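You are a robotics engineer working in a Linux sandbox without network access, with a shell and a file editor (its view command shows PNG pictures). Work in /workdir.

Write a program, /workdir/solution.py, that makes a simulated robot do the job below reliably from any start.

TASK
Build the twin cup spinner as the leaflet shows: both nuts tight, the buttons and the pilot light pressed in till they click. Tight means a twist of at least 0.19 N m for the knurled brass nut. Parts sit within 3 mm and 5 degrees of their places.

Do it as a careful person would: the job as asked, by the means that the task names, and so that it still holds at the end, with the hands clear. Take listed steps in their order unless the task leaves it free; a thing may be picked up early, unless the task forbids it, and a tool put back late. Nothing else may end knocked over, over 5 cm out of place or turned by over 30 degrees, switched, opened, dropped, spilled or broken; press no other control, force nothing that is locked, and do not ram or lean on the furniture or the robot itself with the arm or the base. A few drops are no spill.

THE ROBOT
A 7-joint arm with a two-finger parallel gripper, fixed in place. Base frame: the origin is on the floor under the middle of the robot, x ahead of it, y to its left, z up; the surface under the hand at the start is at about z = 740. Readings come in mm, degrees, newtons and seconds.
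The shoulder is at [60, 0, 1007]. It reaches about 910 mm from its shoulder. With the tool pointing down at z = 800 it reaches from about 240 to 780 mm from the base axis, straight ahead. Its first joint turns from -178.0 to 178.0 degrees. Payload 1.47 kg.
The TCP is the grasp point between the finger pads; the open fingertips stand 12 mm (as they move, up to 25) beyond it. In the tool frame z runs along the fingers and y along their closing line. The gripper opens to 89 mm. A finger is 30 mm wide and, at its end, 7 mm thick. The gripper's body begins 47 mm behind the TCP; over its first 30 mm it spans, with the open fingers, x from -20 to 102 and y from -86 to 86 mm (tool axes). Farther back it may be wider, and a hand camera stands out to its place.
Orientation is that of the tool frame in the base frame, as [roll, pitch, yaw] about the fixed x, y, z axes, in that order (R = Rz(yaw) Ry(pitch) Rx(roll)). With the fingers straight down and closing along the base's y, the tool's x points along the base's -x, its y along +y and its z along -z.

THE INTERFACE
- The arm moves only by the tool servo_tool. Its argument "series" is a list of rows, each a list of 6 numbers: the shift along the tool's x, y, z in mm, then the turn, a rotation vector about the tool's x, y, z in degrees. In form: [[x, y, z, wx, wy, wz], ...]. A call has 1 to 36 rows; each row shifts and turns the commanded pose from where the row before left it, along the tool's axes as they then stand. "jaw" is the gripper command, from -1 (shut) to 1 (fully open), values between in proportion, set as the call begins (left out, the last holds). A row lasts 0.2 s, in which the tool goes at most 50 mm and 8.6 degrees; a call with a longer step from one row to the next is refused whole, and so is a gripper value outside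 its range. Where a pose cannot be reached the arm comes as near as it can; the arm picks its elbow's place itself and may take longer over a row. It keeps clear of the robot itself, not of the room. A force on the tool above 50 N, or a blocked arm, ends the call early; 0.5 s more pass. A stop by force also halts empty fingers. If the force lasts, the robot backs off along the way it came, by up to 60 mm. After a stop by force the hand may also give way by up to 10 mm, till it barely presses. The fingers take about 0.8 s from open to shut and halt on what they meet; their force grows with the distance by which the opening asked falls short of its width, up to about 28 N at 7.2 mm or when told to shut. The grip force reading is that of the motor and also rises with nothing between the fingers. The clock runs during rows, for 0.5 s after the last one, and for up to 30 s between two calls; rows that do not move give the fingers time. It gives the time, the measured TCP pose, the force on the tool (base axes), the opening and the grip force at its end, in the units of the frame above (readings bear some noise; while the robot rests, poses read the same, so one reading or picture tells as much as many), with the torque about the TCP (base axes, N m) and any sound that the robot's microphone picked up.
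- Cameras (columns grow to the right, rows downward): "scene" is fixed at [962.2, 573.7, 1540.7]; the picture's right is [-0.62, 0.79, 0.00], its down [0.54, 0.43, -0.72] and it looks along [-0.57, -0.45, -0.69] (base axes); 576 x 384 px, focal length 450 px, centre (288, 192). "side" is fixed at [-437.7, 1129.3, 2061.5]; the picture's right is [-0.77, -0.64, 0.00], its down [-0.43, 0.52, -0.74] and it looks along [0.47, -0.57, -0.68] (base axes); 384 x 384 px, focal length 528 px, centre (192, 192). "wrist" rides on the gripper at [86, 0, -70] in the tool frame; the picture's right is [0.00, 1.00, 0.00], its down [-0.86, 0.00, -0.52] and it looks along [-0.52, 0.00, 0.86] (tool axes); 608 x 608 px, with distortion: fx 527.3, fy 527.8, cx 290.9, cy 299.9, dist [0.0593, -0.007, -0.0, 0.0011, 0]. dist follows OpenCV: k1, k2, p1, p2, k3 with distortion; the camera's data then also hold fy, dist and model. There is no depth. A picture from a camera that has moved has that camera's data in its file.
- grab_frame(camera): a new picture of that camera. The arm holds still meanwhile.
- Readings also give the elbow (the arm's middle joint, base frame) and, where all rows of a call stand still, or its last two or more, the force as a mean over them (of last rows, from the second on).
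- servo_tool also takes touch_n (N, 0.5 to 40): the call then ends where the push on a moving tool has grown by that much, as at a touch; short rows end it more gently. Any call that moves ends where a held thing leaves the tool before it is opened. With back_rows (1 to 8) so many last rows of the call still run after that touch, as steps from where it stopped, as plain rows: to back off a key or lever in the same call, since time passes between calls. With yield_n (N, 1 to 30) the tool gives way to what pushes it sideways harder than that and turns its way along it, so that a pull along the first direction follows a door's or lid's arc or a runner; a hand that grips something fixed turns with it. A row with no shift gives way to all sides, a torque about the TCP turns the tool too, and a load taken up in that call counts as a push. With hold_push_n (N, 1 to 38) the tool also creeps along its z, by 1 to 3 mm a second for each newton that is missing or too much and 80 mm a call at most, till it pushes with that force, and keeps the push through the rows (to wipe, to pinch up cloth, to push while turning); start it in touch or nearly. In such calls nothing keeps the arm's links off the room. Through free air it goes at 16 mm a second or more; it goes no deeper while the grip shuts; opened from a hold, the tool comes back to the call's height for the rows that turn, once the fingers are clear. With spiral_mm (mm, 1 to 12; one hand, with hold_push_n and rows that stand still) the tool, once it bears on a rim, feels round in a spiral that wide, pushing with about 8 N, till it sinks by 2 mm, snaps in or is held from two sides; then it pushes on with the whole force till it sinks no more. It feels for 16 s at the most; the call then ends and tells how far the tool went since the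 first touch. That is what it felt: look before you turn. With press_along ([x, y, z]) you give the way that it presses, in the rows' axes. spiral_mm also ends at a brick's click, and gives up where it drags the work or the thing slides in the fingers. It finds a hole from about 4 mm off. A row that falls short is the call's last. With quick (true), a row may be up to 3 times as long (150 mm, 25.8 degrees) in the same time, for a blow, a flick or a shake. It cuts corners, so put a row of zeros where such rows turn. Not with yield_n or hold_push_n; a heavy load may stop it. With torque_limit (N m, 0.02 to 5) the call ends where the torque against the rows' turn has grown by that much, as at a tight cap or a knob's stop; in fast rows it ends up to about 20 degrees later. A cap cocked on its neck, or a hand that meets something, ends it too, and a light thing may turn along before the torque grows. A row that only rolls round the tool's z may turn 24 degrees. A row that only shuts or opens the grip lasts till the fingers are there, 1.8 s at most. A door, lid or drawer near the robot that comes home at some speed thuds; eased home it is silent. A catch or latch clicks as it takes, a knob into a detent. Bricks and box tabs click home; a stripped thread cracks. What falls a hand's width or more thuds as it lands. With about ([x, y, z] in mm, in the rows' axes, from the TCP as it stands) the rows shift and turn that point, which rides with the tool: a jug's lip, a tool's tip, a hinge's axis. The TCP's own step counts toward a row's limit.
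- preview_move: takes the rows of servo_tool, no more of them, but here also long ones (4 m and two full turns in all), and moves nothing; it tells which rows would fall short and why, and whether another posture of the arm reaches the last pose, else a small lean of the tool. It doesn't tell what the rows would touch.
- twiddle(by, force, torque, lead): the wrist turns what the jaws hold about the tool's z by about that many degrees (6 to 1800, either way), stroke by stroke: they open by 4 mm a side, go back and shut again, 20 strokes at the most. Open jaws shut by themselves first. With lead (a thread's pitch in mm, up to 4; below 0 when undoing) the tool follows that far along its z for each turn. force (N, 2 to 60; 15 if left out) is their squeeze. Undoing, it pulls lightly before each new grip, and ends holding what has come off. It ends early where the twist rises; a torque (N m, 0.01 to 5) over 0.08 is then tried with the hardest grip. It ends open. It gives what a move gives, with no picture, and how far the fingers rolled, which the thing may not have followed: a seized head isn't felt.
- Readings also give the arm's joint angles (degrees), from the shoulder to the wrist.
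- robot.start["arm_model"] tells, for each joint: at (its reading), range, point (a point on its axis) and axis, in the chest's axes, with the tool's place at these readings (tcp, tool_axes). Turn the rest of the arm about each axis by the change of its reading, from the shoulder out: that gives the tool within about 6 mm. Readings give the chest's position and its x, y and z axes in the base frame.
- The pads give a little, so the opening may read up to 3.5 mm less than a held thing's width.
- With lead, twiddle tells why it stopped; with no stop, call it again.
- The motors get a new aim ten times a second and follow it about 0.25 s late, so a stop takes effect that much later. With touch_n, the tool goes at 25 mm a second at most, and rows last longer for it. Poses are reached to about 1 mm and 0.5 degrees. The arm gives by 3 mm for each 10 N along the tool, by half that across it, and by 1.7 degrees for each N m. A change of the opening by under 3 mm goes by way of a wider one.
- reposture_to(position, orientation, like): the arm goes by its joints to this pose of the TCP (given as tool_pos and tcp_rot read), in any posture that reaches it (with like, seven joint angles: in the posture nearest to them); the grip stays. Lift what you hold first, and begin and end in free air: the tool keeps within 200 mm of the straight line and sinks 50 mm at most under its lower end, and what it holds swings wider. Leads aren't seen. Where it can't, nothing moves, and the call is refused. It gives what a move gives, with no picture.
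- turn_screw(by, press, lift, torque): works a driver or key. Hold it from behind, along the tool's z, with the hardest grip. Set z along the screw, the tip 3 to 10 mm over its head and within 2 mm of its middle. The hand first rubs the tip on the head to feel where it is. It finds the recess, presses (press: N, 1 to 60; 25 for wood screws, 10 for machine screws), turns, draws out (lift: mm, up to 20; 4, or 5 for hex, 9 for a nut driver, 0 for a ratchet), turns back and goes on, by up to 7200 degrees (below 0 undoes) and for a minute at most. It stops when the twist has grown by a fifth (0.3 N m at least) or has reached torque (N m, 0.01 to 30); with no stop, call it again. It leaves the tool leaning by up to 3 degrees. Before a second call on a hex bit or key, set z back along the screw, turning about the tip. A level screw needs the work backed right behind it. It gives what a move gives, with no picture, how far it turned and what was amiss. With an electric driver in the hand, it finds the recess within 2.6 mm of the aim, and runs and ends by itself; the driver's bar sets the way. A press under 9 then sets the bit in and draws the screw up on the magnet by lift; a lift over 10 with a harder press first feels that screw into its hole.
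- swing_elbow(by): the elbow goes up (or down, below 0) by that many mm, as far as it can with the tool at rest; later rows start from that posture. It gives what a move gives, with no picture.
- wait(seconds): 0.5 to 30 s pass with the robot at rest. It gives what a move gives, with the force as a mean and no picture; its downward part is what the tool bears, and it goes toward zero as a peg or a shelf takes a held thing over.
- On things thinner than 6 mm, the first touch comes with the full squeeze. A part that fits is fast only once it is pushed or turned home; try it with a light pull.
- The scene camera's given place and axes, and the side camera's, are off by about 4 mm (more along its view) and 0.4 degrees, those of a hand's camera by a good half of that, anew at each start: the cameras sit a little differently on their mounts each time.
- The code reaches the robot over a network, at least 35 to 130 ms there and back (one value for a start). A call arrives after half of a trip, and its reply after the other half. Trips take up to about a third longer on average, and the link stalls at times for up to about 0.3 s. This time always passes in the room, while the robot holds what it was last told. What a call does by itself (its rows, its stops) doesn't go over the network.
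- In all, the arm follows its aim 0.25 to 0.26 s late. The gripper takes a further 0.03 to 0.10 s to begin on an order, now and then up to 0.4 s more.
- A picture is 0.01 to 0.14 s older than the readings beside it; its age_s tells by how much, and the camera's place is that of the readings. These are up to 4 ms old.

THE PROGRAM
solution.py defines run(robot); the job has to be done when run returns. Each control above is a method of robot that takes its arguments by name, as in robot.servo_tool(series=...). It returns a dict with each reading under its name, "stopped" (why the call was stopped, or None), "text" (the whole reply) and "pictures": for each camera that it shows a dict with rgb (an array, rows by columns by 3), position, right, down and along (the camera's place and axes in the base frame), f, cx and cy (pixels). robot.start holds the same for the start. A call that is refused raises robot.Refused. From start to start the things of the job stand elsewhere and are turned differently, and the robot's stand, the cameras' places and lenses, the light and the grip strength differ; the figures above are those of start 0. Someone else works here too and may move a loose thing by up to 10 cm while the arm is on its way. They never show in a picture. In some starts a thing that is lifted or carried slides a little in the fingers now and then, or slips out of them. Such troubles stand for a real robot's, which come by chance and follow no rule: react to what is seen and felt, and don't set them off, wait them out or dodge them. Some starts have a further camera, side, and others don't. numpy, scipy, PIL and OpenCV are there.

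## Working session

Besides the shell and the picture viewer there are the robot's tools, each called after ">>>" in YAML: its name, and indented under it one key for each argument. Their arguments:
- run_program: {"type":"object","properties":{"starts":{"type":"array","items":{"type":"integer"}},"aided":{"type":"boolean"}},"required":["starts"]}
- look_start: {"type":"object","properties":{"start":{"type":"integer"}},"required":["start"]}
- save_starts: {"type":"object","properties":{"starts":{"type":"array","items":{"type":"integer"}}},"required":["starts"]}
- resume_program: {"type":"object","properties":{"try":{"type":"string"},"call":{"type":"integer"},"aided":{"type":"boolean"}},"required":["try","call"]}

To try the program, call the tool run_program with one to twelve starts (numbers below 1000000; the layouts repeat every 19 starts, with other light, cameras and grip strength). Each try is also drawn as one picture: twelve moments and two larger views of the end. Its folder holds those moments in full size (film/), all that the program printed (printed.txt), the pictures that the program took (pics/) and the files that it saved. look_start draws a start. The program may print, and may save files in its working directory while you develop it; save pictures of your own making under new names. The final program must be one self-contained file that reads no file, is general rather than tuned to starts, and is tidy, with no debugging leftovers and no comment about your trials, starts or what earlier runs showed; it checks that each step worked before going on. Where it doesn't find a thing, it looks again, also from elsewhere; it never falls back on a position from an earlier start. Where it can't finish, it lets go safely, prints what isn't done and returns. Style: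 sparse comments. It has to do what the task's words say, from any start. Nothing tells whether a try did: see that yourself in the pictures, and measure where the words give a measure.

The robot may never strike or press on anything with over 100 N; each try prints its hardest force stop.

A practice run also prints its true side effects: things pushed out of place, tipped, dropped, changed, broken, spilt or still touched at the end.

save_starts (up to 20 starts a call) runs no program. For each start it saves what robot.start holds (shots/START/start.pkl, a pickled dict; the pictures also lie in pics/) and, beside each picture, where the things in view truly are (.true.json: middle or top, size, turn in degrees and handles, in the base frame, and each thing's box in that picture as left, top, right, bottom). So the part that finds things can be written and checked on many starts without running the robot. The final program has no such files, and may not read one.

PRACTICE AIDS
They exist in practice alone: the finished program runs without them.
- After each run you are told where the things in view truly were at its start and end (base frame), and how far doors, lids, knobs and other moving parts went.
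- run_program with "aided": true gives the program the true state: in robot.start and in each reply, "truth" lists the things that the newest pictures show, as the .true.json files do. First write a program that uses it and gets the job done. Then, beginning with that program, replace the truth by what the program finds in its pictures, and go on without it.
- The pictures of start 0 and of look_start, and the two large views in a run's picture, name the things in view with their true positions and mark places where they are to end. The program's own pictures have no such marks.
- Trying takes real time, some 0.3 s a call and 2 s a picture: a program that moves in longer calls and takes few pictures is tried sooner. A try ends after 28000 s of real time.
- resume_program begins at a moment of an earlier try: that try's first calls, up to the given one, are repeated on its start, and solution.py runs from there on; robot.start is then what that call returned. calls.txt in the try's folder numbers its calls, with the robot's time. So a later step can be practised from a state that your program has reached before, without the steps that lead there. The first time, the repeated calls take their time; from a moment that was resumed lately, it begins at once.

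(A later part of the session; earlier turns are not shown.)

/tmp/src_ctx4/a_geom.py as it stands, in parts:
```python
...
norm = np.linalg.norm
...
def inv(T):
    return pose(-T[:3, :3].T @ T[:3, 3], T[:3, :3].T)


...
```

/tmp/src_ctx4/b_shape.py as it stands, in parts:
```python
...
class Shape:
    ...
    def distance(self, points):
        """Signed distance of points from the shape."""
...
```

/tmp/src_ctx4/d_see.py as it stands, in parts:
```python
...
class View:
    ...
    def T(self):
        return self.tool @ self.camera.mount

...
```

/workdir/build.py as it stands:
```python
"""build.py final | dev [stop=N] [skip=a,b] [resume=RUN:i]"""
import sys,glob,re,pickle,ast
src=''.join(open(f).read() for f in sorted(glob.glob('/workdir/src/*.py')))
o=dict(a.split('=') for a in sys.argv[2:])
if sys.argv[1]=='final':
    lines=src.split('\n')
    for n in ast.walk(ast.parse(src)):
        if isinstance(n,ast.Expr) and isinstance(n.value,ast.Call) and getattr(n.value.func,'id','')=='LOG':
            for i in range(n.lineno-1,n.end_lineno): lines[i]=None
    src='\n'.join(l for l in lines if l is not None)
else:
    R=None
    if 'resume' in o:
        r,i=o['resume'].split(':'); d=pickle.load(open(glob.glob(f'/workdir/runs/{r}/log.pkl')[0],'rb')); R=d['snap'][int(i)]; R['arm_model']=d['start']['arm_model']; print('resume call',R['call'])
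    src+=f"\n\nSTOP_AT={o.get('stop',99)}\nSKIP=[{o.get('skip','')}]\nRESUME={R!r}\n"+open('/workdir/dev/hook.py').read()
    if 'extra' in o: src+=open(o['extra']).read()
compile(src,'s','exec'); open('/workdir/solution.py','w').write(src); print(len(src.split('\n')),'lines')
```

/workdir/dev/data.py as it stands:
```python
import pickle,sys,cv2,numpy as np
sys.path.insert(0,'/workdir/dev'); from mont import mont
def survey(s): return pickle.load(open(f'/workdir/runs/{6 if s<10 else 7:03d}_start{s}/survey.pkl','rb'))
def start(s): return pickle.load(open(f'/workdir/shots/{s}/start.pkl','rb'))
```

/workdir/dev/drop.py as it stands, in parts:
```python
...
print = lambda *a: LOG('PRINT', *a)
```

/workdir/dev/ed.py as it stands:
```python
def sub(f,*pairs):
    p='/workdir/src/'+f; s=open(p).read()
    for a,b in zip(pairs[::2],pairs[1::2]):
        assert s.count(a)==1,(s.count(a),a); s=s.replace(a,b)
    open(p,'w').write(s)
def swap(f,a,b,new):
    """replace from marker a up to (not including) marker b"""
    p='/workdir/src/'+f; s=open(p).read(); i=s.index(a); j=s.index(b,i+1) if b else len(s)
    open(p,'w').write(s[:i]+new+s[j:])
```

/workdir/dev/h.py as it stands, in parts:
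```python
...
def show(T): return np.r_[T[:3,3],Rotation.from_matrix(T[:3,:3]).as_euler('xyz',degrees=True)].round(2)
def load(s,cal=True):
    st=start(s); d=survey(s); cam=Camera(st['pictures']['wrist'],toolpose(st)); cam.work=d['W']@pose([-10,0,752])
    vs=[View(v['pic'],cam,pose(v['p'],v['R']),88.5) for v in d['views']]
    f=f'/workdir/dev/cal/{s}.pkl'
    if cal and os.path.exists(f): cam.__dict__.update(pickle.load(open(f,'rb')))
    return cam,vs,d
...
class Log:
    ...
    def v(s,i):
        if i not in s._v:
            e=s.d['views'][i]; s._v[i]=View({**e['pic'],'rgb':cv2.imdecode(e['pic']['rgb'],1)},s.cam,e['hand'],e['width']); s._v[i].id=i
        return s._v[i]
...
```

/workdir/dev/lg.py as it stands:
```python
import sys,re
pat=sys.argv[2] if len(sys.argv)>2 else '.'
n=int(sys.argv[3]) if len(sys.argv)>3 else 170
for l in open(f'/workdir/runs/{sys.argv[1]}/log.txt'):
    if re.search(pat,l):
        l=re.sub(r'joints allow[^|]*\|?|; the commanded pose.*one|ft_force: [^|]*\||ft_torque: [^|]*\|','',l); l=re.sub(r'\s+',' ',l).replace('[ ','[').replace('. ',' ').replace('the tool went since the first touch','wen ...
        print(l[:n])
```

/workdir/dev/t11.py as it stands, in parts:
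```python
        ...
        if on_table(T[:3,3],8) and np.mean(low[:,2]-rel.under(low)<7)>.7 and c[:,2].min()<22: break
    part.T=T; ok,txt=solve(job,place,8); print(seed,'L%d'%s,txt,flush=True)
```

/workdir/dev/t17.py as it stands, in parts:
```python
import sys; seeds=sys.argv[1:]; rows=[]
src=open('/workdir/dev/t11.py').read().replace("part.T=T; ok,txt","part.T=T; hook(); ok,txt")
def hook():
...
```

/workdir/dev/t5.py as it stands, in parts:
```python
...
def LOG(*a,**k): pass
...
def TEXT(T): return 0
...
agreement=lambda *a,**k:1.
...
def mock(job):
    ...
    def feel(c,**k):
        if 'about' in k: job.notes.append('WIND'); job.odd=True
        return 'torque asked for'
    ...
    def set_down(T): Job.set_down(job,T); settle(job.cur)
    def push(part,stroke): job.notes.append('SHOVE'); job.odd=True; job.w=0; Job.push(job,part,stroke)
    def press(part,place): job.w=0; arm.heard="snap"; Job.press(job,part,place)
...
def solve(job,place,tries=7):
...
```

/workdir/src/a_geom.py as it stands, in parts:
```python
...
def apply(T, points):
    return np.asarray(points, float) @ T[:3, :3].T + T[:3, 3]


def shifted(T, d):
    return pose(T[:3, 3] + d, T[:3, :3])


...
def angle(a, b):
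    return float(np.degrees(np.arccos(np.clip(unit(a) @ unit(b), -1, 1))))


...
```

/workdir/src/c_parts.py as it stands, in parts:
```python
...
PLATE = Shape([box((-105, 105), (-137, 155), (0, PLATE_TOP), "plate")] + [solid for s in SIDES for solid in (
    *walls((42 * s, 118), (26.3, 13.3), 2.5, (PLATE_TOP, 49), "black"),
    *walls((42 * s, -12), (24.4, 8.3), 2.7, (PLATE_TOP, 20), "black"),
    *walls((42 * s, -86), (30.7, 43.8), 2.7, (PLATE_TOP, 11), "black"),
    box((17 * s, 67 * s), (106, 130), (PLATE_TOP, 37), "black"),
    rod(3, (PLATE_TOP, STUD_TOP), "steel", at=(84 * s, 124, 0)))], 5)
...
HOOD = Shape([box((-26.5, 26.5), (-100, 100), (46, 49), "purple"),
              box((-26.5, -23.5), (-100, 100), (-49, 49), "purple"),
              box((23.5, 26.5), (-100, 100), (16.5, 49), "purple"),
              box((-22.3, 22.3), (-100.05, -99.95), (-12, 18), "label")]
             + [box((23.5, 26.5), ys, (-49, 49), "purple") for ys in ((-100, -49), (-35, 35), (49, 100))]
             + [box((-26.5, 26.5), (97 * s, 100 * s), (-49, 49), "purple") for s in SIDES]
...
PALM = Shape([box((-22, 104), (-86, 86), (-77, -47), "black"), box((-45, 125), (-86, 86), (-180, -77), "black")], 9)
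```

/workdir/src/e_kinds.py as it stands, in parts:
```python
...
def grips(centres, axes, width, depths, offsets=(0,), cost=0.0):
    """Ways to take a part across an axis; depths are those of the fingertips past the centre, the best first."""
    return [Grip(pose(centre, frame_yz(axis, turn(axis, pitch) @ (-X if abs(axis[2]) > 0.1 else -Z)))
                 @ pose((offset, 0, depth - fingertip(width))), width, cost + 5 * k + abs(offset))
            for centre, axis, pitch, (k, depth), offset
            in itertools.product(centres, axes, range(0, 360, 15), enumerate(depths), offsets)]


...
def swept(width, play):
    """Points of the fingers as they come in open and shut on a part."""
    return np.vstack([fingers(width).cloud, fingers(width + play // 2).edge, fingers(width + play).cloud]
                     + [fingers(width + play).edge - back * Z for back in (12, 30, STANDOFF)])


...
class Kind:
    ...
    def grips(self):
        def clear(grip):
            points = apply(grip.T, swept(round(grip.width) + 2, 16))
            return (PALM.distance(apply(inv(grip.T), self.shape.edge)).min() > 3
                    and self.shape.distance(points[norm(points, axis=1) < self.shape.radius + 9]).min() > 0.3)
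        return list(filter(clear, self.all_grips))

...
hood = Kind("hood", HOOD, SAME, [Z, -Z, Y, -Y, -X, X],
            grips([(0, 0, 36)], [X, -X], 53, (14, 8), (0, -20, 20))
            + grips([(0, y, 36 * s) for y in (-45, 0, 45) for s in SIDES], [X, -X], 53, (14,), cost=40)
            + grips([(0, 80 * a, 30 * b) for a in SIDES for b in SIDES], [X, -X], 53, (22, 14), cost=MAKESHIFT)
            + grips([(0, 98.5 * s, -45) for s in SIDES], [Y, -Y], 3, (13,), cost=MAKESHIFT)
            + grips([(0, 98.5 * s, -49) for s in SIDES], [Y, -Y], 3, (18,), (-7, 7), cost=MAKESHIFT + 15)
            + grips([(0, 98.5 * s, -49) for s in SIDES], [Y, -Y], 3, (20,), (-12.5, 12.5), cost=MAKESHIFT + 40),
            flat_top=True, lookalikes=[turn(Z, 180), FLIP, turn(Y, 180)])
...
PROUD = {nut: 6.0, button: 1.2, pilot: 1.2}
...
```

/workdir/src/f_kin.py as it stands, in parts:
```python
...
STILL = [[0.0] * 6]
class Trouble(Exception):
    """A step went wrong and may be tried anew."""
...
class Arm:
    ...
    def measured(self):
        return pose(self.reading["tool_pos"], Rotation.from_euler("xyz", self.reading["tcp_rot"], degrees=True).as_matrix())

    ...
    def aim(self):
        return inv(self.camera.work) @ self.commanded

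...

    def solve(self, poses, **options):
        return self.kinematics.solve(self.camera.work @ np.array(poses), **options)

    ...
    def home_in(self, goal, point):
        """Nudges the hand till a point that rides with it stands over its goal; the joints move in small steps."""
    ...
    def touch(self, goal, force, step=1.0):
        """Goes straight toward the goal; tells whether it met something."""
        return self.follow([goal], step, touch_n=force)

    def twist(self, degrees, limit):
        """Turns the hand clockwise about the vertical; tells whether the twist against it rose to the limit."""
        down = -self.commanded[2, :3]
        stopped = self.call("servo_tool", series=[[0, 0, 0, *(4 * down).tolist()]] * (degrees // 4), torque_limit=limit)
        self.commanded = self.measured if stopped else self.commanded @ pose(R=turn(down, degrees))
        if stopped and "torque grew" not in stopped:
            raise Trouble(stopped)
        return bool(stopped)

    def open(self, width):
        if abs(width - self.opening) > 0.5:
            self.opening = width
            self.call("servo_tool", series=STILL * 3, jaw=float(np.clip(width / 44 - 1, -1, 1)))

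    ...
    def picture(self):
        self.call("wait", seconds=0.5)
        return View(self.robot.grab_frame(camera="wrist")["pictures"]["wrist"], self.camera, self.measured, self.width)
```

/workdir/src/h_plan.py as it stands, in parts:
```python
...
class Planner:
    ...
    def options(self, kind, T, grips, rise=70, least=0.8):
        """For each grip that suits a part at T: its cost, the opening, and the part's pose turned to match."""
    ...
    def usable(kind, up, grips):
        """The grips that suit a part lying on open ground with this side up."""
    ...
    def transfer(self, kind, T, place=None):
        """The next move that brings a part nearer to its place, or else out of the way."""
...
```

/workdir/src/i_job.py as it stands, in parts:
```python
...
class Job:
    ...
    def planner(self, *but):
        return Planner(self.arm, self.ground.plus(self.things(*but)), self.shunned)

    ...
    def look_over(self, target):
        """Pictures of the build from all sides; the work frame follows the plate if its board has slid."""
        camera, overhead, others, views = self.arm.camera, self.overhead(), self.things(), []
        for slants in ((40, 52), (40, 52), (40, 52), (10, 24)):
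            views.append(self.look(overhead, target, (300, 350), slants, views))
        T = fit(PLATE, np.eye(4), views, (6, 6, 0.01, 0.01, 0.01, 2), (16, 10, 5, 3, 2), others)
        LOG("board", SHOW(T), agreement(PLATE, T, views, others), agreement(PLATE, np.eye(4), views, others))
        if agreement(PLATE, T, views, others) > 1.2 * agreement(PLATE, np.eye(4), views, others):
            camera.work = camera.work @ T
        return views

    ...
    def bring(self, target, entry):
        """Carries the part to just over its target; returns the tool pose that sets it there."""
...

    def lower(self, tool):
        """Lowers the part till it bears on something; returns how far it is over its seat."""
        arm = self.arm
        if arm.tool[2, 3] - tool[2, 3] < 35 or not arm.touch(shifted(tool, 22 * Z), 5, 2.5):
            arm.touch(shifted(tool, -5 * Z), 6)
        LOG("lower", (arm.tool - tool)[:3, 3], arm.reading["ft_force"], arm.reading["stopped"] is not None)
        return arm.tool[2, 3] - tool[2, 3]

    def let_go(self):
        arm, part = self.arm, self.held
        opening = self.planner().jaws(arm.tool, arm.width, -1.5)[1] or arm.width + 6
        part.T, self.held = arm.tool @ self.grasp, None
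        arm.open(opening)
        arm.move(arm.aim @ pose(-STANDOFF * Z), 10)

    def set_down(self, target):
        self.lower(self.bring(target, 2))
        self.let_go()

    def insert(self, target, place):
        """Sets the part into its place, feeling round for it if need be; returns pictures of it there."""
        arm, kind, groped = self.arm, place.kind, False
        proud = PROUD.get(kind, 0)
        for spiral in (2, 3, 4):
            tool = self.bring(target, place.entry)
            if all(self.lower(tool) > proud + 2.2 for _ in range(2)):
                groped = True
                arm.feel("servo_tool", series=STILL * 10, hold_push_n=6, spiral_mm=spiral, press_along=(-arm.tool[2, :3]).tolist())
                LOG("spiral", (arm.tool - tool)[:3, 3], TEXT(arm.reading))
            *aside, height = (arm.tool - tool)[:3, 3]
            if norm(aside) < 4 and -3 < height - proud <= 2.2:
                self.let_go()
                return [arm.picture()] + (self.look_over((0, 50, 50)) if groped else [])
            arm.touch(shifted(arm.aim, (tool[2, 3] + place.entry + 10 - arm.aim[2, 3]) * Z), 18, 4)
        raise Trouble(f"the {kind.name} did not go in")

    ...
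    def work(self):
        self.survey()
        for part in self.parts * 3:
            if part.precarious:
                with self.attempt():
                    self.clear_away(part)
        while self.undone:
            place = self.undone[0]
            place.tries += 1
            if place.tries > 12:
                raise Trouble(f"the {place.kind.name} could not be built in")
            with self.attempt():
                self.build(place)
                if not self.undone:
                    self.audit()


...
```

```bash
cd /workdir && export OMP_NUM_THREADS=1 OPENBLAS_NUM_THREADS=1 && python3 - <<'EOF'
exec(open('/workdir/dev/h.py').read())
for g in hood.all_grips:
    if g.width==3 and g.T[1,3]>0 and g.T[0,2]<-.4 and g.T[2,2]>0.1:
        pts=apply(g.T,swept(5,16)); d=HOOD.distance(pts)
        print(round(angle(g.T[:3,2],-X)),g.T[1,1].round(),g.cost,g.T[:3,3].round(),PALM.distance(apply(inv(g.T),HOOD.edge)).min().round(1),d.min().round(1),swept(5,16)[d.argmin()],pts[d.argmin()])
EOF
grep -a -c spiral runs/014*/log.txt; grep -a -B1 spiral runs/014*/log.txt | cut -c1-140 | head -60
```

```text
15 1.0 120 [ 11.  98. -48.] 32.0 -1.5 [ 12.    -9.5  -11.02] [ 24.96  89.   -39.26]
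30 1.0 120 [ 10.  98. -51.] 33.7 -1.5 [ 11.   -20.25 -10.92] [ 25.01  78.25 -46.74]
45 1.0 120 [  8.  98. -53.] 37.0 -0.7 [ 15.   -17.5   -8.07] [ 24.52  81.   -48.3 ]
60 1.0 120 [  6.  98. -55.] 41.9 1.0 [-13.12  -2.5   24.73] [-17.93  96.   -40.19]
60 -1.0 120 [  6.  98. -55.] 41.9 1.0 [-13.12  -2.5   24.73] [  4.8  101.   -27.07]
45 -1.0 120 [  8.  98. -53.] 37.0 -0.7 [-15.    10.5   -8.07] [ 24.52  88.   -48.3 ]
30 -1.0 120 [ 10.  98. -51.] 33.7 -1.5 [-11.    20.25 -10.92] [ 25.01  78.25 -46.74]
15 -1.0 120 [ 11.  98. -48.] 32.0 -1.5 [-12.     2.5  -11.02] [ 24.96  96.   -39.26]
15 1.0 142 [  5.  98. -57.] 28.0 -1.2 [ 17.   -18.67 -16.27] [ 24.68  79.83 -45.26]
15 1.0 142 [  8.  98. -44.] 28.0 -1.5 [ 13.12 -10.5  -13.92] [ 25.03  88.   -34.87]
30 1.0 142 [  2.  98. -58.] 30.7 1.0 [-1.88 -2.5  24.73] [-20.14  96.   -47.62]
30 1.0 142 [  9.  98. -46.] 30.7 -1.5 [ 11.   -23.5  -11.92] [ 25.04  75.   -42.67]
45 1.0 142 [ -0.  98. -59.] 34.9 -1.1 [ -9.38 -17.5   25.08] [-24.64  81.   -47.51]
45 1.0 142 [ 10.  98. -49.] 34.9 -1.4 [ 15.   -17.5   -6.87] [ 25.08  81.   -42.97]
60 1.0 142 [ -3.  98. -58.] 40.3 -1.0 [-12.    -6.    24.73] [-25.52  92.5  -42.8 ]
60 1.0 142 [  9.  98. -51.] 40.3 -1.1 [15.   -9.5  -4.52] [ 24.61  89.   -47.63]
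60 -1.0 142 [  9.  98. -51.] 40.3 -1.1 [-15.     2.5   -4.52] [ 24.61  96.   -47.63]
60 -1.0 142 [ -3.  98. -58.] 41.1 -1.0 [12.    6.   24.73] [-25.52  92.5  -42.8 ]
45 -1.0 142 [ 10.  98. -49.] 34.9 -1.4 [-15.    10.5   -6.87] [ 25.08  88.   -42.97]
45 -1.0 142 [ -0.  98. -59.] 35.1 -1.1 [ 9.38 10.5  25.08] [-24.64  88.   -47.51]
30 -1.0 142 [  9.  98. -46.] 30.7 -1.5 [-11.    10.5  -11.92] [ 25.04  88.   -42.67]
30 -1.0 142 [  2.  98. -58.] 30.7 1.0 [-13.12  -2.5   24.73] [-12.64 101.   -34.63]
15 -1.0 142 [  8.  98. -44.] 28.0 -1.5 [-13.12  10.5  -13.92] [ 25.03  88.   -34.87]
15 -1.0 142 [  5.  98. -57.] 28.0 -1.2 [-17.     7.33 -16.27] [ 24.68  91.17 -45.26]
15 1.0 172.5 [  1.  98. -62.] 26.0 1.0 [ 9.38 -2.5  24.73] [-20.25  96.   -46.81]
15 1.0 172.5 [  8.  98. -38.] 26.0 -1.5 [ 15.   -12.25 -13.92] [ 25.01  86.25 -27.23]
30 1.0 172.5 [ -2.  98. -62.] 28.7 0.5 [  1.88 -17.5   25.08] [-23.05  81.   -47.96]
30 1.0 172.5 [ 10.  98. -40.] 28.7 -1.5 [ 15.   -17.5   -8.37] [ 24.99  81.   -31.67]
45 1.0 172.5 [ -6.  98. -61.] 32.9 -1.1 [ -1.88 -17.5   25.08] [-24.64  81.   -44.69]
45 1.0 172.5 [ 12.  98. -43.] 32.9 -1.5 [  7.33 -23.5  -10.92] [ 25.    75.   -45.95]
60 1.0 172.5 [ -9.  98. -59.] 38.3 -1.1 [ -6.   -17.5   21.83] [-24.63  81.   -43.33]
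60 1.0 172.5 [ 13.  98. -47.] 38.3 -1.5 [ 15.   -14.     2.33] [ 24.95  84.5  -37.22]
60 -1.0 172.5 [ 13.  98. -47.] 38.3 -1.5 [-15.    14.     2.33] [ 24.95  84.5  -37.22]
60 -1.0 172.5 [ -9.  98. -59.] 40.6 -1.1 [ 6.   10.5  21.83] [-24.63  88.   -43.33]
45 -1.0 172.5 [ 12.  98. -43.] 32.9 -1.5 [ -7.33  10.5  -10.92] [ 25.    88.   -45.95]
45 -1.0 172.5 [ -6.  98. -61.] 34.1 -1.1 [ 1.88 10.5  25.08] [-24.64  88.   -44.69]
30 -1.0 172.5 [ 10.  98. -40.] 28.7 -1.5 [-15.    10.5   -8.37] [ 24.99  88.   -31.67]
30 -1.0 172.5 [ -2.  98. -62.] 28.9 0.5 [-1.88 10.5  25.08] [-23.05  88.   -47.96]
15 -1.0 172.5 [  8.  98. -38.] 26.0 -1.5 [-15.    12.25 -13.92] [ 25.01  86.25 -27.23]
15 -1.0 172.5 [  1.  98. -62.] 26.0 1.0 [-13.12  -2.5   24.73] [-19.28 101.   -43.19]
runs/014_start1/log.txt:2
runs/014_start13/log.txt:0
runs/014_start14/log.txt:6
runs/014_start4/log.txt:4
runs/014_start5/log.txt:2
runs/014_start6/log.txt:0
runs/014_start7/log.txt:2
runs/014_start8/log.txt:1
runs/014_start1/log.txt-[737|2276s] lower [ 0.41  0.2  12.49] [0.8, -0.2, 0.4] True 
runs/014_start1/log.txt:[738|2310s] spiral [0.11 0.79 0.19] ft_force: [0.4, -0.5, 5.9] | mean force: [-1.11, -1.86, 5.39] | ft_torque: [0.0,
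--
runs/014_start1/log.txt-[769|2356s]   !! servo_tool ft_force: [0.5, 0.2, 1.4] | mean force: [-0.88, 0.57, 3.33] | ft_torque: [-0.03, 0.01, 0
runs/014_start1/log.txt:[769|2356s] spiral [ 0.02 -0.18  0.51] ft_force: [0.5, 0.2, 1.4] | mean force: [-0.88, 0.57, 3.33] | ft_torque: [-0.
--
runs/014_start14/log.txt-[148|549s] lower [ 0.09 -0.41  9.26] [0.3, -0.2, -1.4] True 
runs/014_start14/log.txt:[149|594s] spiral [ 0.02 -0.06  0.06] ft_force: [2.2, 2.3, -3.1] | mean force: [-0.16, -0.32, 4.12] | ft_torque: [0
--
runs/014_start14/log.txt-[182|661s] lower [ 0.18  0.02 10.25] [0.3, 0.0, -1.7] True 
runs/014_start14/log.txt:[183|705s] spiral [-2.16 -0.62  0.05] ft_force: [3.7, 2.0, 4.3] | mean force: [0.65, 0.5, 4.22] | ft_torque: [-0.03
--
runs/014_start14/log.txt-[445|2250s]   !! servo_tool ft_force: [0.1, 0.5, 1.1] | mean force: [-0.15, -0.67, 4.58] | ft_torque: [0.02, -0.01,
runs/014_start14/log.txt:[445|2250s] spiral [-0.7  -0.26  5.46] ft_force: [0.1, 0.5, 1.1] | mean force: [-0.15, -0.67, 4.58] | ft_torque: [0
--
runs/014_start14/log.txt-[520|2542s]   !! servo_tool ft_force: [2.0, 1.3, -0.3] | mean force: [1.22, -1.82, 5.26] | ft_torque: [0.0, -0.05, 
runs/014_start14/log.txt:[520|2542s] spiral [-1.21 -0.95  1.22] ft_force: [2.0, 1.3, -0.3] | mean force: [1.22, -1.82, 5.26] | ft_torque: [0
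--
runs/014_start14/log.txt-[566|2606s]   !! servo_tool ft_force: [-0.7, 0.1, 1.2] | mean force: [-0.49, -0.52, 4.52] | ft_torque: [0.01, 0.0, 
runs/014_start14/log.txt:[566|2606s] spiral [-0.48 -0.97  0.74] ft_force: [-0.7, 0.1, 1.2] | mean force: [-0.49, -0.52, 4.52] | ft_torque: [
--
runs/014_start14/log.txt-[634|2698s]   !! servo_tool ft_force: [0.0, 0.4, 0.5] | mean force: [-0.51, -0.46, 4.77] | ft_torque: [0.01, -0.01,
runs/014_start14/log.txt:[634|2698s] spiral [-0.24 -1.52  1.26] ft_force: [0.0, 0.4, 0.5] | mean force: [-0.51, -0.46, 4.77] | ft_torque: [0
--
runs/014_start4/log.txt-[291|871s] lower [ 0.47  0.42 18.13] [-0.2, -1.9, -1.6] True 
runs/014_start4/log.txt:[292|939s] spiral [-0.73  0.2  -0.27] ft_force: [-0.2, -4.6, 5.3] | mean force: [-0.06, 0.72, 3.77] | ft_torque: [0.
--
runs/014_start4/log.txt-[414|1530s]   !! servo_tool ft_force: [0.5, 0.0, 0.5] | mean force: [-0.24, -1.57, 3.37] | ft_torque: [-0.02, 0.02, 
runs/014_start4/log.txt:[414|1530s] spiral [-1.   -0.46  6.49] ft_force: [0.5, 0.0, 0.5] | mean force: [-0.24, -1.57, 3.37] | ft_torque: [-0
--
runs/014_start4/log.txt-[618|2236s] lower [-0.26 -0.45 12.17] [-0.1, -0.4, 0.2] True 
runs/014_start4/log.txt:[619|2277s] spiral [-1.04  0.75  0.57] ft_force: [4.1, -1.8, 5.5] | mean force: [1.28, -1.52, 5.51] | ft_torque: [-0
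--
runs/014_start4/log.txt-[650|2315s] lower [-0.28  0.04 12.22] [0.2, -0.8, 0.3] True 
runs/014_start4/log.txt:[651|2353s] spiral [-0.64 -0.04  0.52] ft_force: [-0.3, -2.6, 5.4] | mean force: [-0.4, -1.6, 5.23] | ft_torque: [-0
--
runs/014_start5/log.txt-[124|489s] lower [-0.2   0.29  9.36] [-0.7, -1.0, -1.3] True 
runs/014_start5/log.txt:[125|535s] spiral [ 0.2  -0.42 -0.14] ft_force: [1.8, 1.7, 2.9] | mean force: [-1.64, 0.36, 4.37] | ft_torque: [0.12
--
runs/014_start5/log.txt-[612|2231s] lower [ 0.55  0.32 12.52] [-0.8, -0.6, 0.5] True 
runs/014_start5/log.txt:[613|2276s] spiral [0.05 0.31 0.32] ft_force: [-2.1, -2.0, 7.5] | mean force: [-0.59, -0.99, 5.23] | ft_torque: [-0.
--
runs/014_start7/log.txt-[393|1312s] lower [ 0.57  0.39 14.46] [-0.3, -0.7, 0.8] True 
runs/014_start7/log.txt:[394|1382s] spiral [-0.    0.39  5.56] ft_force: [3.7, -5.7, 5.4] | mean force: [-1.25, -0.29, 5.14] | ft_torque: [-
--
runs/014_start7/log.txt-[656|2219s]   !! servo_tool ft_force: [0.5, -1.0, 1.7] | mean force: [-0.43, -0.46, 3.27] | ft_torque: [-0.04, 0.01,
runs/014_start7/log.txt:[656|2219s] spiral [-0.73  0.29  0.58] ft_force: [0.5, -1.0, 1.7] | mean force: [-0.43, -0.46, 3.27] | ft_torque: [-
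--
runs/014_start8/log.txt-[95|416s] lower [ 0.68  0.11 12.64] [1.9, 1.2, -1.5] True 
runs/014_start8/log.txt:[96|468s] spiral [ 1.58 -0.1   1.54] ft_force: [1.2, 0.5, 4.3] | mean force: [-0.02, 0.48, 4.32] | ft_torque: [0.01,
```

```bash
cd /workdir && export OMP_NUM_THREADS=1 OPENBLAS_NUM_THREADS=1 && cat > dev/t18.py <<'EOF'
import sys; seeds=sys.argv[1:]
src=open('/workdir/dev/t11.py').read().replace("part.T=T; ok,txt=solve(job,place,8); print(seed,'L%d'%s,txt,flush=True)","part.T=T; hook()")
def hook():
    p=job.planner(part); takes=p.options(k,part.T,dict(enumerate(k.grips)))
    print(seed,show(part.T),[(k.grips[i].width,k.grips[i].cost,round(o.cost)) for i,o in takes.items()][:12])
    st=p.staging
    def staging(kind,up,tilt,takes,onward,*w):
        r=st(kind,up,tilt,takes,onward,*w); print(' up',up,len(p.usable(kind,tilt@up,{key:kind.grips[key] for key in takes})),len(p.usable(kind,up,onward)),r and show(r[1])); return r
    p.staging=staging; p.transfer(k,part.T,place)
sys.argv=['x','x',*seeds,seeds[-1]][:max(4,len(seeds)+2)]; exec(src)
EOF
python3 dev/t18.py 30 54 88 253
```

```text
30 [ -4.85 236.01  26.5  178.13  90.   -78.73] []
54 [ 41.16 261.08  26.5  164.54 -90.   149.87] [(3, 172.5, 12)]
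 up [0. 0. 1.] 0 82 None
 up [0. 1. 0.] 0 13 None
 up [-0. -1. -0.] 0 13 None
 up [-0. -0. -1.] 0 38 None
 up [-1. -0. -0.] 0 2 None
 up [1. 0. 0.] 0 2 None
88 [ -3.86 224.46  26.5   50.07 -90.    42.95] []
253 [  27.82  254.99   32.5     4.91   90.   -164.13] []
```

```bash
cd /workdir && export OMP_NUM_THREADS=1 OPENBLAS_NUM_THREADS=1 && python3 - <<'EOF'
exec(open('dev/ed.py').read())
sub('e_kinds.py','3, (18,), (-7, 7)','3, (15,), (-7, 7)','3, (20,), (-12.5, 12.5)','3, (17.5,), (-12.5, 12.5)')
EOF
python3 dev/t11.py x 30 54 & python3 dev/t11.py x 88 253; wait
```

```text
88 L9    hood [ -4 224  27] tilt 89: hood(25,270 w3+10 c142 lean 30>60 up 180) hood(-25,245 w53+18 c40 lean 45>45 up 90) hood(F w53+18 c40 lean 60>30 up 0) 3s
30 L2 ** hood [ -5 236  27] tilt 90: SHOVE SHOVE SHOVE SHOVE SHOVE hood(-75,555 w3+18 c172 lean 15>15 up 90) hood(-75,555 w3+18 c120 lean 60>30 up 180) hood(-115,550 w53+18 c40 lean 45>45 up 90) 10s
54 L5    hood [ 41 261  27] tilt 90: hood(-110,560 w3+18 c172 lean 15>15 up 90) hood(30,285 w3+18 c120 lean 60>30 up 180) hood(30,285 w53+18 c40 lean 30>60 up 90) hood(F w53+18 c40 lean 60>30 up 0) 2s
253 L11 ** hood [ 28 255  32] tilt 89: SHOVE SHOVE SHOVE SHOVE SHOVE SHOVE SHOVE <there is no way to take the hood> 42s
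```

```bash
cd /workdir && sed -i 's/place.tries > 12/place.tries > 16/' src/i_job.py && python3 build.py dev stop=5 resume=015_start31:104
```

```text
resume call 372
1984 lines
```

>>> resume_program:
  try: "015_start31"
  call: 372
  aided: true

```text
start 31: the program ran to its end; ended at 1099 s after 251 calls; force stops 0; side effects: none; picture: runs/016_start31/film.png
truly, at the start (base frame, mm): motor hood middle [368.0, 565.0, 801.0], turned 137.0 degrees; gear motor middle [177.0, 542.0, 778.0], turned 142.0 degrees; spacer tube middle [198.0, 594.0, 799.0], turned -45.0 degrees; roller post middle [396.0, 283.0, 775.0], turned -45.0 degrees; roller middle [622.0, 205.0, 766.0], turned -116.0 degrees; roller middle [665.0, 163.0, 766.0], turned -116.0 degrees; drip pan middle [550.0, 115.0, 760.0], turned -36.0 degrees; orange foam arm middle [792.0, 247.0, 782.0], turned 135.0 degrees; gear motor middle [141.0, 643.0, 766.0], turned -141.0 degrees; spacer tube middle [240.0, 552.0, 799.0], turned -45.0 degrees; roller post middle [445.0, 233.0, 775.0], turned -45.0 degrees; roller middle [707.0, 120.0, 766.0], turned -116.0 degrees; roller middle [750.0, 78.0, 766.0], turned -116.0 degrees; drip pan middle [684.0, -10.0, 760.0], turned 138.0 degrees; orange foam arm middle [735.0, 191.0, 782.0], turned 135.0 degrees; knurled brass nut middle [417.0, 724.0, 747.0], turned 171.0 degrees
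truly, at the end (base frame, mm): motor hood middle [434.0, 468.0, 807.0], turned -45.0 degrees; gear motor middle [477.0, 486.0, 814.0], turned -45.0 degrees; spacer tube middle [375.0, 409.0, 805.0], turned -68.0 degrees; roller post middle [396.0, 283.0, 775.0], turned -45.0 degrees; roller middle [622.0, 205.0, 766.0], turned -126.0 degrees; roller middle [665.0, 163.0, 766.0], turned -126.0 degrees; drip pan middle [550.0, 115.0, 760.0], turned -36.0 degrees; orange foam arm middle [792.0, 247.0, 782.0], turned 135.0 degrees; gear motor middle [418.0, 427.0, 814.0], turned -45.0 degrees; spacer tube middle [494.0, 528.0, 805.0], turned -64.0 degrees; roller post middle [445.0, 233.0, 775.0], turned -45.0 degrees; roller middle [707.0, 120.0, 766.0], turned -126.0 degrees; roller middle [749.0, 78.0, 766.0], turned -126.0 degrees; drip pan middle [684.0, -10.0, 760.0], turned 138.0 degrees; orange foam arm middle [735.0, 191.0, 782.0], turned 135.0 degrees; knurled brass nut middle [417.0, 724.0, 747.0], turned 171.0 degrees
```

```bash
cd /workdir; python3 dev/lg.py 016_start31 '.' 200 | cut -c1-200
```

```text
[372|3s] ==== place 4 hood robot time 627.30 [73.3, 39.4, -1.0, 54.4, -29.0, 96.0, 107.5] 
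[432|70s] spot hood [((0.57), [-30.0, 278.0, 26.0])] 
[439|88s] inspect hood [-30.9 278 26.2 -53.9 -90 -7.4] 0.61 52.31 [20, 21] 
[439|93s] shove [-3.5 382.2 40.6 180 0 -60 ] [18.5 344.1 40.6 180 0 -60 ] [-28.2 259.6 26.2 -53.9 -90 -16.7] 
[445|104s] ==== place 4 hood robot time 753.60 [71.1, 49.8, -0.7, 63.9, 0.5, 66.1, 85.3] 
[452|112s] inspect hood [-19.6 255.8 26 5.9 -90 -71 ] 0.88 90.96 [22, 23] 
[452|115s] shove [-135.8 200.9 48.8 180 0 60 ] [-80.3 297.1 48.8 180 0 60 ] [33.8 291.5 26 5.9 -90 -97.5] 
[458|127s] ==== place 4 hood robot time 784.60 [64.8, 25.2, 5.1, 103.6, -2.8, 51.3, -33.9] 
[465|136s] inspect hood [39.7 289.7 26.1 25 -90 -101.5] 0.73 50.17 [24, 25] 
[465|141s] shove [-41.8 189.7 26.8 180 0 90 ] [-41.8 233.7 26.8 180 0 90 ] [49 307.7 26.1 25 -90 -109.5] 
[472|152s] ==== place 4 hood robot time 820.30 [59.1, 30.1, 3.2, 99.8, -2.1, 50.2, -71.8] 
[480|160s] inspect hood [41.7 305 26.2 84.9 -90 -168.3] 0.79 55.95 [26, 27] 
[480|161s] plan hood False [-49 231.2 29.8 180 -15 96.6] [-213.5 477.1 18.1 180 -15 90 ] 3 21.00 172.50 
[485|166s] pregrasp [-0 0 0 0 0 -0.] 0.56 [28] 
[487|168s] closed 2.70 3 [-0.1 -0.6 -0.2 0 0.1 -0 ] [0.1, 0.1, 1.0] 
[490|174s] inhand [-0.4 8 0.1] [-0.03 1.06 -1.51] 0.83 3.20 [29] 
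[495|182s] inhand [-0.3 0.4 -0.5] [0.42 -0.27 0.38] 0.79 3.20 [30] 
[502|189s] lower [0.38 -0.45 -4.79] [-0.3, 0.0, 0.7] False 
[504|191s] ==== place 4 hood robot time 874.70 [86.2, 25.5, 5.0, 109.2, 4.8, 41.2, -47.6] 
[511|198s] inspect hood [-118.5 538.5 14.1 -179.4 -90 88.1] 0.78 110.86 [31, 32] 
[511|198s] plan hood False [-218.2 485.7 19.9 -180 -60 88.7] [-120.8 441.5 92.1 180 30 180 ] 3 21.00 120 
[516|204s] pregrasp [0.5 -0.1 -0.1 -0 -0.1 0.1] 0.82 [33] 
[518|206s] closed 2.80 3 [1.1 -0.1 -0.5 0.1 0.1 -0.1] [-0.4, 0.4, 0.0] 
[521|212s] inhand [0.3 -0.2 -0.1] [-0.19 -0.18 1.91] 0.92 3.20 [34] 
[526|223s] inhand [0.3 0.1 -0.3] [0.52 -0.26 0.66] 0.90 3.20 [35] 
[536|233s] lower [0.08 0.19 -0.83] [-0.2, 0.5, 0.9] True 
[538|235s] ==== place 4 hood robot time 933.30 [90.7, 16.9, -1.6, 116.7, -41.4, 30.1, -102.2] 
[545|243s] inspect hood [-114.7 540.1 36 -180 0 179.6] 0.64 82.83 [36, 37] 
[545|244s] plan hood False [-115.1 489.3 77.8 180 -45 89.6] [-119.1 303.8 150.8 180 45 -60 ] 53 71.00 40 
[550|250s] pregrasp [0.1 -0 -0.2 0.1 0 -0 ] 0.78 [38] 
[552|252s] closed 52.50 53 [-0.2 -0 -0.6 -0.1 0.3 -0 ] [0.1, -0.5, 0.1] 
[555|258s] inhand [0.1 -0.1 0.1] [-0.13 -0.06 -0.13] 0.69 52.50 [39] 
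[560|271s] inhand [0.1 17.6 -0.1] [14.22 -0.11 -2.6 ] 0.67 52.50 [40] 
[570|283s] lower [1.02 0 0.13] [-0.5, -0.5, -0.1] True 
[572|285s] ==== place 4 hood robot time 994.40 [42.6, 38.9, 4.2, 84.3, 49.0, 95.3, 48.5] 
[580|293s] inspect hood [-138.7 339.4 99.6 -90 0 29.8] 0.58 36.35 [41, 42] 
[580|294s] plan hood True [-160.1 376.8 103.7 -180 60 119.8] [-4.1 124 98.1 180 -30 0 ] 53 71.00 0.00 
[585|300s] pregrasp [-0.1 -0.3 -0.1 0 0.1 0 ] 0.65 [43] 
[587|303s] closed 52.70 53 [-0.3 -0.3 -0.1 0.2 -0.1 0.1] [0.2, 0.8, 0.5] 
[590|309s] inhand [-0 -0.2 0 ] [-0.42 -0.04 0.22] 0.51 52.70 [44] 
[595|319s] inhand [0 0.1 0 ] [0.06 -0.02 0.13] 0.65 52.70 [45] 
[602|332s] lower [1.04 0.75 17.26] [-0.4, -0.2, -1.2] True 
[603|334s] lower [1.04 0.04 17.46] [-0.6, -1.4, -1.8] True 
[604|370s] spiral [-2 0.39 -0.34] mean force: [-0.77, -0.62, 3.69] | width: 53.0 | went: [-2.5, -2.1, -0.8] 
[623|385s] board [-0.5 0.3 -0 -0 -0 0.3] 0.70 0.61 
[623|386s] placed hood [-2.08 0.38 -0.16] [2.12 0.39] 0.71 [46, 47, 48, 49, 50] 
[623|386s] ==== place 5 nut robot time 1098.80 [43.8, 37.6, 1.0, 57.3, -0.7, 85.2, 0.3] 
```

```bash
cd /workdir && export OMP_NUM_THREADS=1 OPENBLAS_NUM_THREADS=1 && python3 - <<'EOF'
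exec(open('dev/ed.py').read())
swap('i_job.py','    def lower(self, tool):','    def let_go','''    def lower(self, tool):
        """Lowers the part till it bears on something."""
        arm, near = self.arm, shifted(tool, 22 * Z)
        if arm.height_over(tool) > 35:
            if arm.touch(near, 5, 2.5):
                return
            arm.home_in(near, np.zeros(3))
        arm.touch(shifted(tool, -5 * Z), 6)
        LOG("lower", (arm.tool - tool)[:3, 3], arm.reading["ft_force"], arm.reading["stopped"] is not None)

    def ease_in(self, tool, seat, spiral):
        """Lowers the part, leans on it where it catches and feels round if it stays caught; tells whether it had to."""
        arm, groped = self.arm, False
        for _ in range(3):
            self.lower(tool)
            caught = max(seat, arm.height_over(tool) - 2.5)
            if arm.height_over(tool) > caught:
                arm.bear_down()
                LOG("leant", (arm.tool - tool)[:3, 3], TEXT(arm.reading))
            if arm.height_over(tool) > caught:
                groped = True
                arm.bear_down(spiral_mm=spiral)
                LOG("spiral", (arm.tool - tool)[:3, 3], TEXT(arm.reading))
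            if not seat < arm.height_over(tool) < caught:
                break
        return groped

''')
swap('i_job.py','    def insert(self','    def push','''    def insert(self, target, place):
        """Sets the part into its place and returns pictures of it there."""
        arm, kind, groped = self.arm, place.kind, False
        seat = PROUD.get(kind, 0) + 2.2
        for spiral in (2, 3, 4):
            tool = self.bring(target, place.entry)
            groped |= self.ease_in(tool, seat, spiral)
            *aside, height = (arm.tool - tool)[:3, 3]
            if norm(aside) < 4 and seat - 5.2 < height <= seat:
                self.let_go()
                return [arm.picture()] + (self.look_over((0, 50, 50)) if groped else [])
            arm.touch(shifted(arm.aim, (tool[2, 3] + place.entry + 10 - arm.aim[2, 3]) * Z), 18, 4)
        raise Trouble(f"the {kind.name} did not go in")

''')
sub('i_job.py','> 1.2 * agreement(PLATE','> 1.12 * agreement(PLATE')
sub('f_kin.py','''    def solve(self, poses, **options):''','''    def height_over(self, T):
        return self.tool[2, 3] - T[2, 3]

    def solve(self, poses, **options):''','''    def twist(self''','''    def bear_down(self, **options):
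        self.feel("servo_tool", series=STILL * 10, hold_push_n=6, press_along=(-self.measured[2, :3]).tolist(), **options)

    def twist(self''')
EOF
python3 - <<'EOF'
import pickle
d=pickle.load(open('/workdir/runs/016_start31/log.pkl','rb')); print({k:v['call'] for k,v in d['snap'].items()})
EOF
(python3 dev/t5.py 0 1 2 3 4 5 6 7 8 > /tmp/t5a.txt 2>&1 &  python3 dev/t5.py 9 10 11 12 13 14 15 16 17 18 > /tmp/t5b.txt 2>&1 &) ; python3 build.py dev stop=2 resume=015_start30:1
```

```text
{4: 372, 104: 445, 204: 458, 304: 472, 404: 504, 504: 538, 604: 572, 5: 623}
resume call 264
2006 lines
```

>>> resume_program:
  try: "015_start30"
  call: 264
  aided: true

```text
start 30: the program ran to its end; ended at 513 s after 53 calls; force stops 0; side effects: none; picture: runs/017_start30/film.png
truly, at the start (base frame, mm): motor hood middle [270.0, 649.0, 801.0], turned -45.0 degrees; gear motor middle [180.0, 826.0, 778.0], turned 57.0 degrees; spacer tube middle [92.0, 700.0, 799.0], turned -45.0 degrees; roller post middle [290.0, 389.0, 775.0], turned -45.0 degrees; roller middle [516.0, 311.0, 766.0], turned -122.0 degrees; roller middle [559.0, 269.0, 766.0], turned -122.0 degrees; drip pan middle [665.0, 92.0, 755.0], turned -32.0 degrees; orange foam arm middle [686.0, 354.0, 782.0], turned 135.0 degrees; gear motor middle [23.0, 732.0, 766.0], turned 6.0 degrees; spacer tube middle [134.0, 658.0, 799.0], turned -45.0 degrees; roller post middle [339.0, 339.0, 775.0], turned -45.0 degrees; roller middle [601.0, 226.0, 766.0], turned -122.0 degrees; roller middle [643.0, 184.0, 766.0], turned -122.0 degrees; drip pan middle [567.0, 79.0, 760.0], turned -41.0 degrees; orange foam arm middle [629.0, 297.0, 782.0], turned 135.0 degrees; knurled brass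 nut middle [315.0, 805.0, 749.0], turned -19.0 degrees
truly, at the end (base frame, mm): motor hood middle [270.0, 649.0, 801.0], turned -45.0 degrees; gear motor middle [372.0, 592.0, 814.0], turned -45.0 degrees; spacer tube middle [498.0, 215.0, 799.0], turned -106.0 degrees; roller post middle [290.0, 389.0, 775.0], turned -45.0 degrees; roller middle [516.0, 311.0, 766.0], turned -126.0 degrees; roller middle [559.0, 269.0, 766.0], turned -126.0 degrees; drip pan middle [665.0, 92.0, 755.0], turned -32.0 degrees; orange foam arm middle [686.0, 354.0, 782.0], turned 135.0 degrees; gear motor middle [312.0, 533.0, 814.0], turned -45.0 degrees; spacer tube middle [134.0, 658.0, 799.0], turned -45.0 degrees; roller post middle [339.0, 339.0, 775.0], turned -45.0 degrees; roller middle [601.0, 226.0, 766.0], turned -126.0 degrees; roller middle [643.0, 184.0, 766.0], turned -126.0 degrees; drip pan middle [567.0, 79.0, 760.0], turned -41.0 degrees; orange foam arm middle [629.0, 297.0, 782.0], turned 135.0 degrees; knurled brass nut middle [315.0, 805.0, 749.0], turned -19.0 degrees
```

```bash
cd /workdir; python3 dev/lg.py 017_start30 '.' 200 | cut -c1-200; cat /tmp/t5a.txt /tmp/t5b.txt | cut -c1-200
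```

```text
[264|2s] ==== place 1 motor robot time 427.60 [47.6, 39.7, 2.4, 77.8, 35.5, 64.6, 78.2] 
[272|11s] inspect motor [-105.4 451.9 13.4 -0 0 -38.9] 0.52 28.11 [0, 1] 
[272|13s] plan motor True [-129.2 441.6 52.8 -180 -15 51.1] [-64.9 118 101.4 180 -15 0 ] 20 38.00 65 
[276|17s] pregrasp [-0 -0.5 0.5 -0 0.1 0.1] 0.76 [2] 
[278|19s] closed 20.00 20 [-0.3 -0.4 -1.4 0 0 -0.1] [-0.1, 0.6, 0.0] 
[281|24s] inhand [-0.2 -0.6 0.1] [0.05 0.47 0.12] 0.65 20.00 [3] 
[286|31s] inhand [-0.2 -3.1 -0 ] [-1.77 0.05 1.89] 0.75 20.00 [4] 
[296|39s] lower [0.45 0.13 10.03] [-0.6, -1.6, 0.1] True 
[297|43s] leant [0.52 0.34 10.03] mean force: [-1.44, -3.56, 4.49] | width: 20.0 | 
[298|46s] !! servo_tool mean force: [-0.49, -1.58, 2.65] | width: 20.0 | went: [-0.3, -1.2, -10.7] | stopped in row 10: it sank and bears again, or is held from two sides 
[298|46s] spiral [-0.54 -0.3 -0.47] mean force: [-0.49, -1.58, 2.65] | width: 20.0 | went: [-0.3, -1.2, -10.7] | stopped in row 10: it sank and bears again, or is held from two sides 
[317|62s] board [0.1 0 0 0 -0 0 ] 0.72 0.71 
[317|63s] placed motor [-0.03 0.09 0.03] [0.1 0.22] 0.63 [5, 6, 7, 8, 9] 
[317|63s] ==== place 2 spacer tube robot time 512.90 [56.8, 43.2, 3.1, 49.0, -2.4, 87.8, 1.0] 
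0
1
2
3
   nut [152 314   0] tilt 89: nut(-5,290 w25+10 c15 lean 21>15 up 90) nut(-5,290 w25+18 c15 lean 15>60 up 15) nut(F w25+18 c0 lean 0>0 up 0) 7s
9
10
   motor [188 299  14] tilt 0: hood(-130,535 w53+18 c0 lean 0>0 up 0) motor(35,255 w27+10 c130 lean 30>30 up 0) motor(F w46+18 c16 lean 15>15 up 0) 3s
   nut [ 93 430  -1] tilt 50: nut(-140,300 w25+18 c135 lean 26>60 up 0) nut(F w25+18 c0 lean 0>0 up 0) 3s
11
   motor [-106  452   14] tilt 180: motor(-130,-225 w20+18 c70 lean 45>45 up 90) motor(-130,-225 w52+18 c60 lean 30>60 up 90) motor(F w46+18 c5 lean 30>60 up 0) 2s
   nut [148 297   3] tilt 0: nut(-130,-225 w25+18 c10 lean 45>45 up 0) nut(F w25+18 c5 lean 15>15 up 0) WIND WIND 4s
12
13
   hood [173 340  46] tilt 5: hood(20,320 w53+18 c120 lean 55>60 up 0) hood(F w53+18 c0 lean 0>0 up 0) 1s
14
   motor [ 94 422  26] tilt 0: motor(-170,485 w46+18 c0 lean 30>30 up 0) motor(-160,365 w46+18 c0 lean 15>15 up 0) motor(F w46+18 c16 lean 15>15 up 0) 2s
   nut [-137   55    7] tilt 0: nut(-70,245 w25+18 c5 lean 0>0 up 0) nut(F w25+18 c5 lean 15>15 up 0) WIND WIND 4s
```

```bash
cd /workdir && sleep 100; cat /tmp/t5a.txt /tmp/t5b.txt | grep -c '\*\*'; tail -n 3 /tmp/t5a.txt /tmp/t5b.txt | cut -c1-160; python3 build.py dev extra=dev/drop.py
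```

```text
0
==> /tmp/t5a.txt <==
7
8
   pilot light [-224   -9   -4] tilt 90: light(-140,300 w17+18 c0 lean 0>0 up 90) light(-140,300 w17+18 c9 lean 60>15 up 15) light(F w17+18 c0 lean 0>0 up 0) 12

==> /tmp/t5b.txt <==
   motor [161 328  20] tilt 18: motor(-130,-285 w20+18 c60 lean 27>45 up 0) motor(-160,285 w46+18 c0 lean 15>15 up 0) motor(F w46+18 c16 lean 15>15 up 0) 2s
   button [-185  468   -2] tilt 180: button(-140,300 w21+18 c9 lean 60>15 up 105) button(-140,300 w21+18 c130 lean 60>30 up 0) button(F w21+18 c0 lean 0>0 up 0)
18
2038 lines
```

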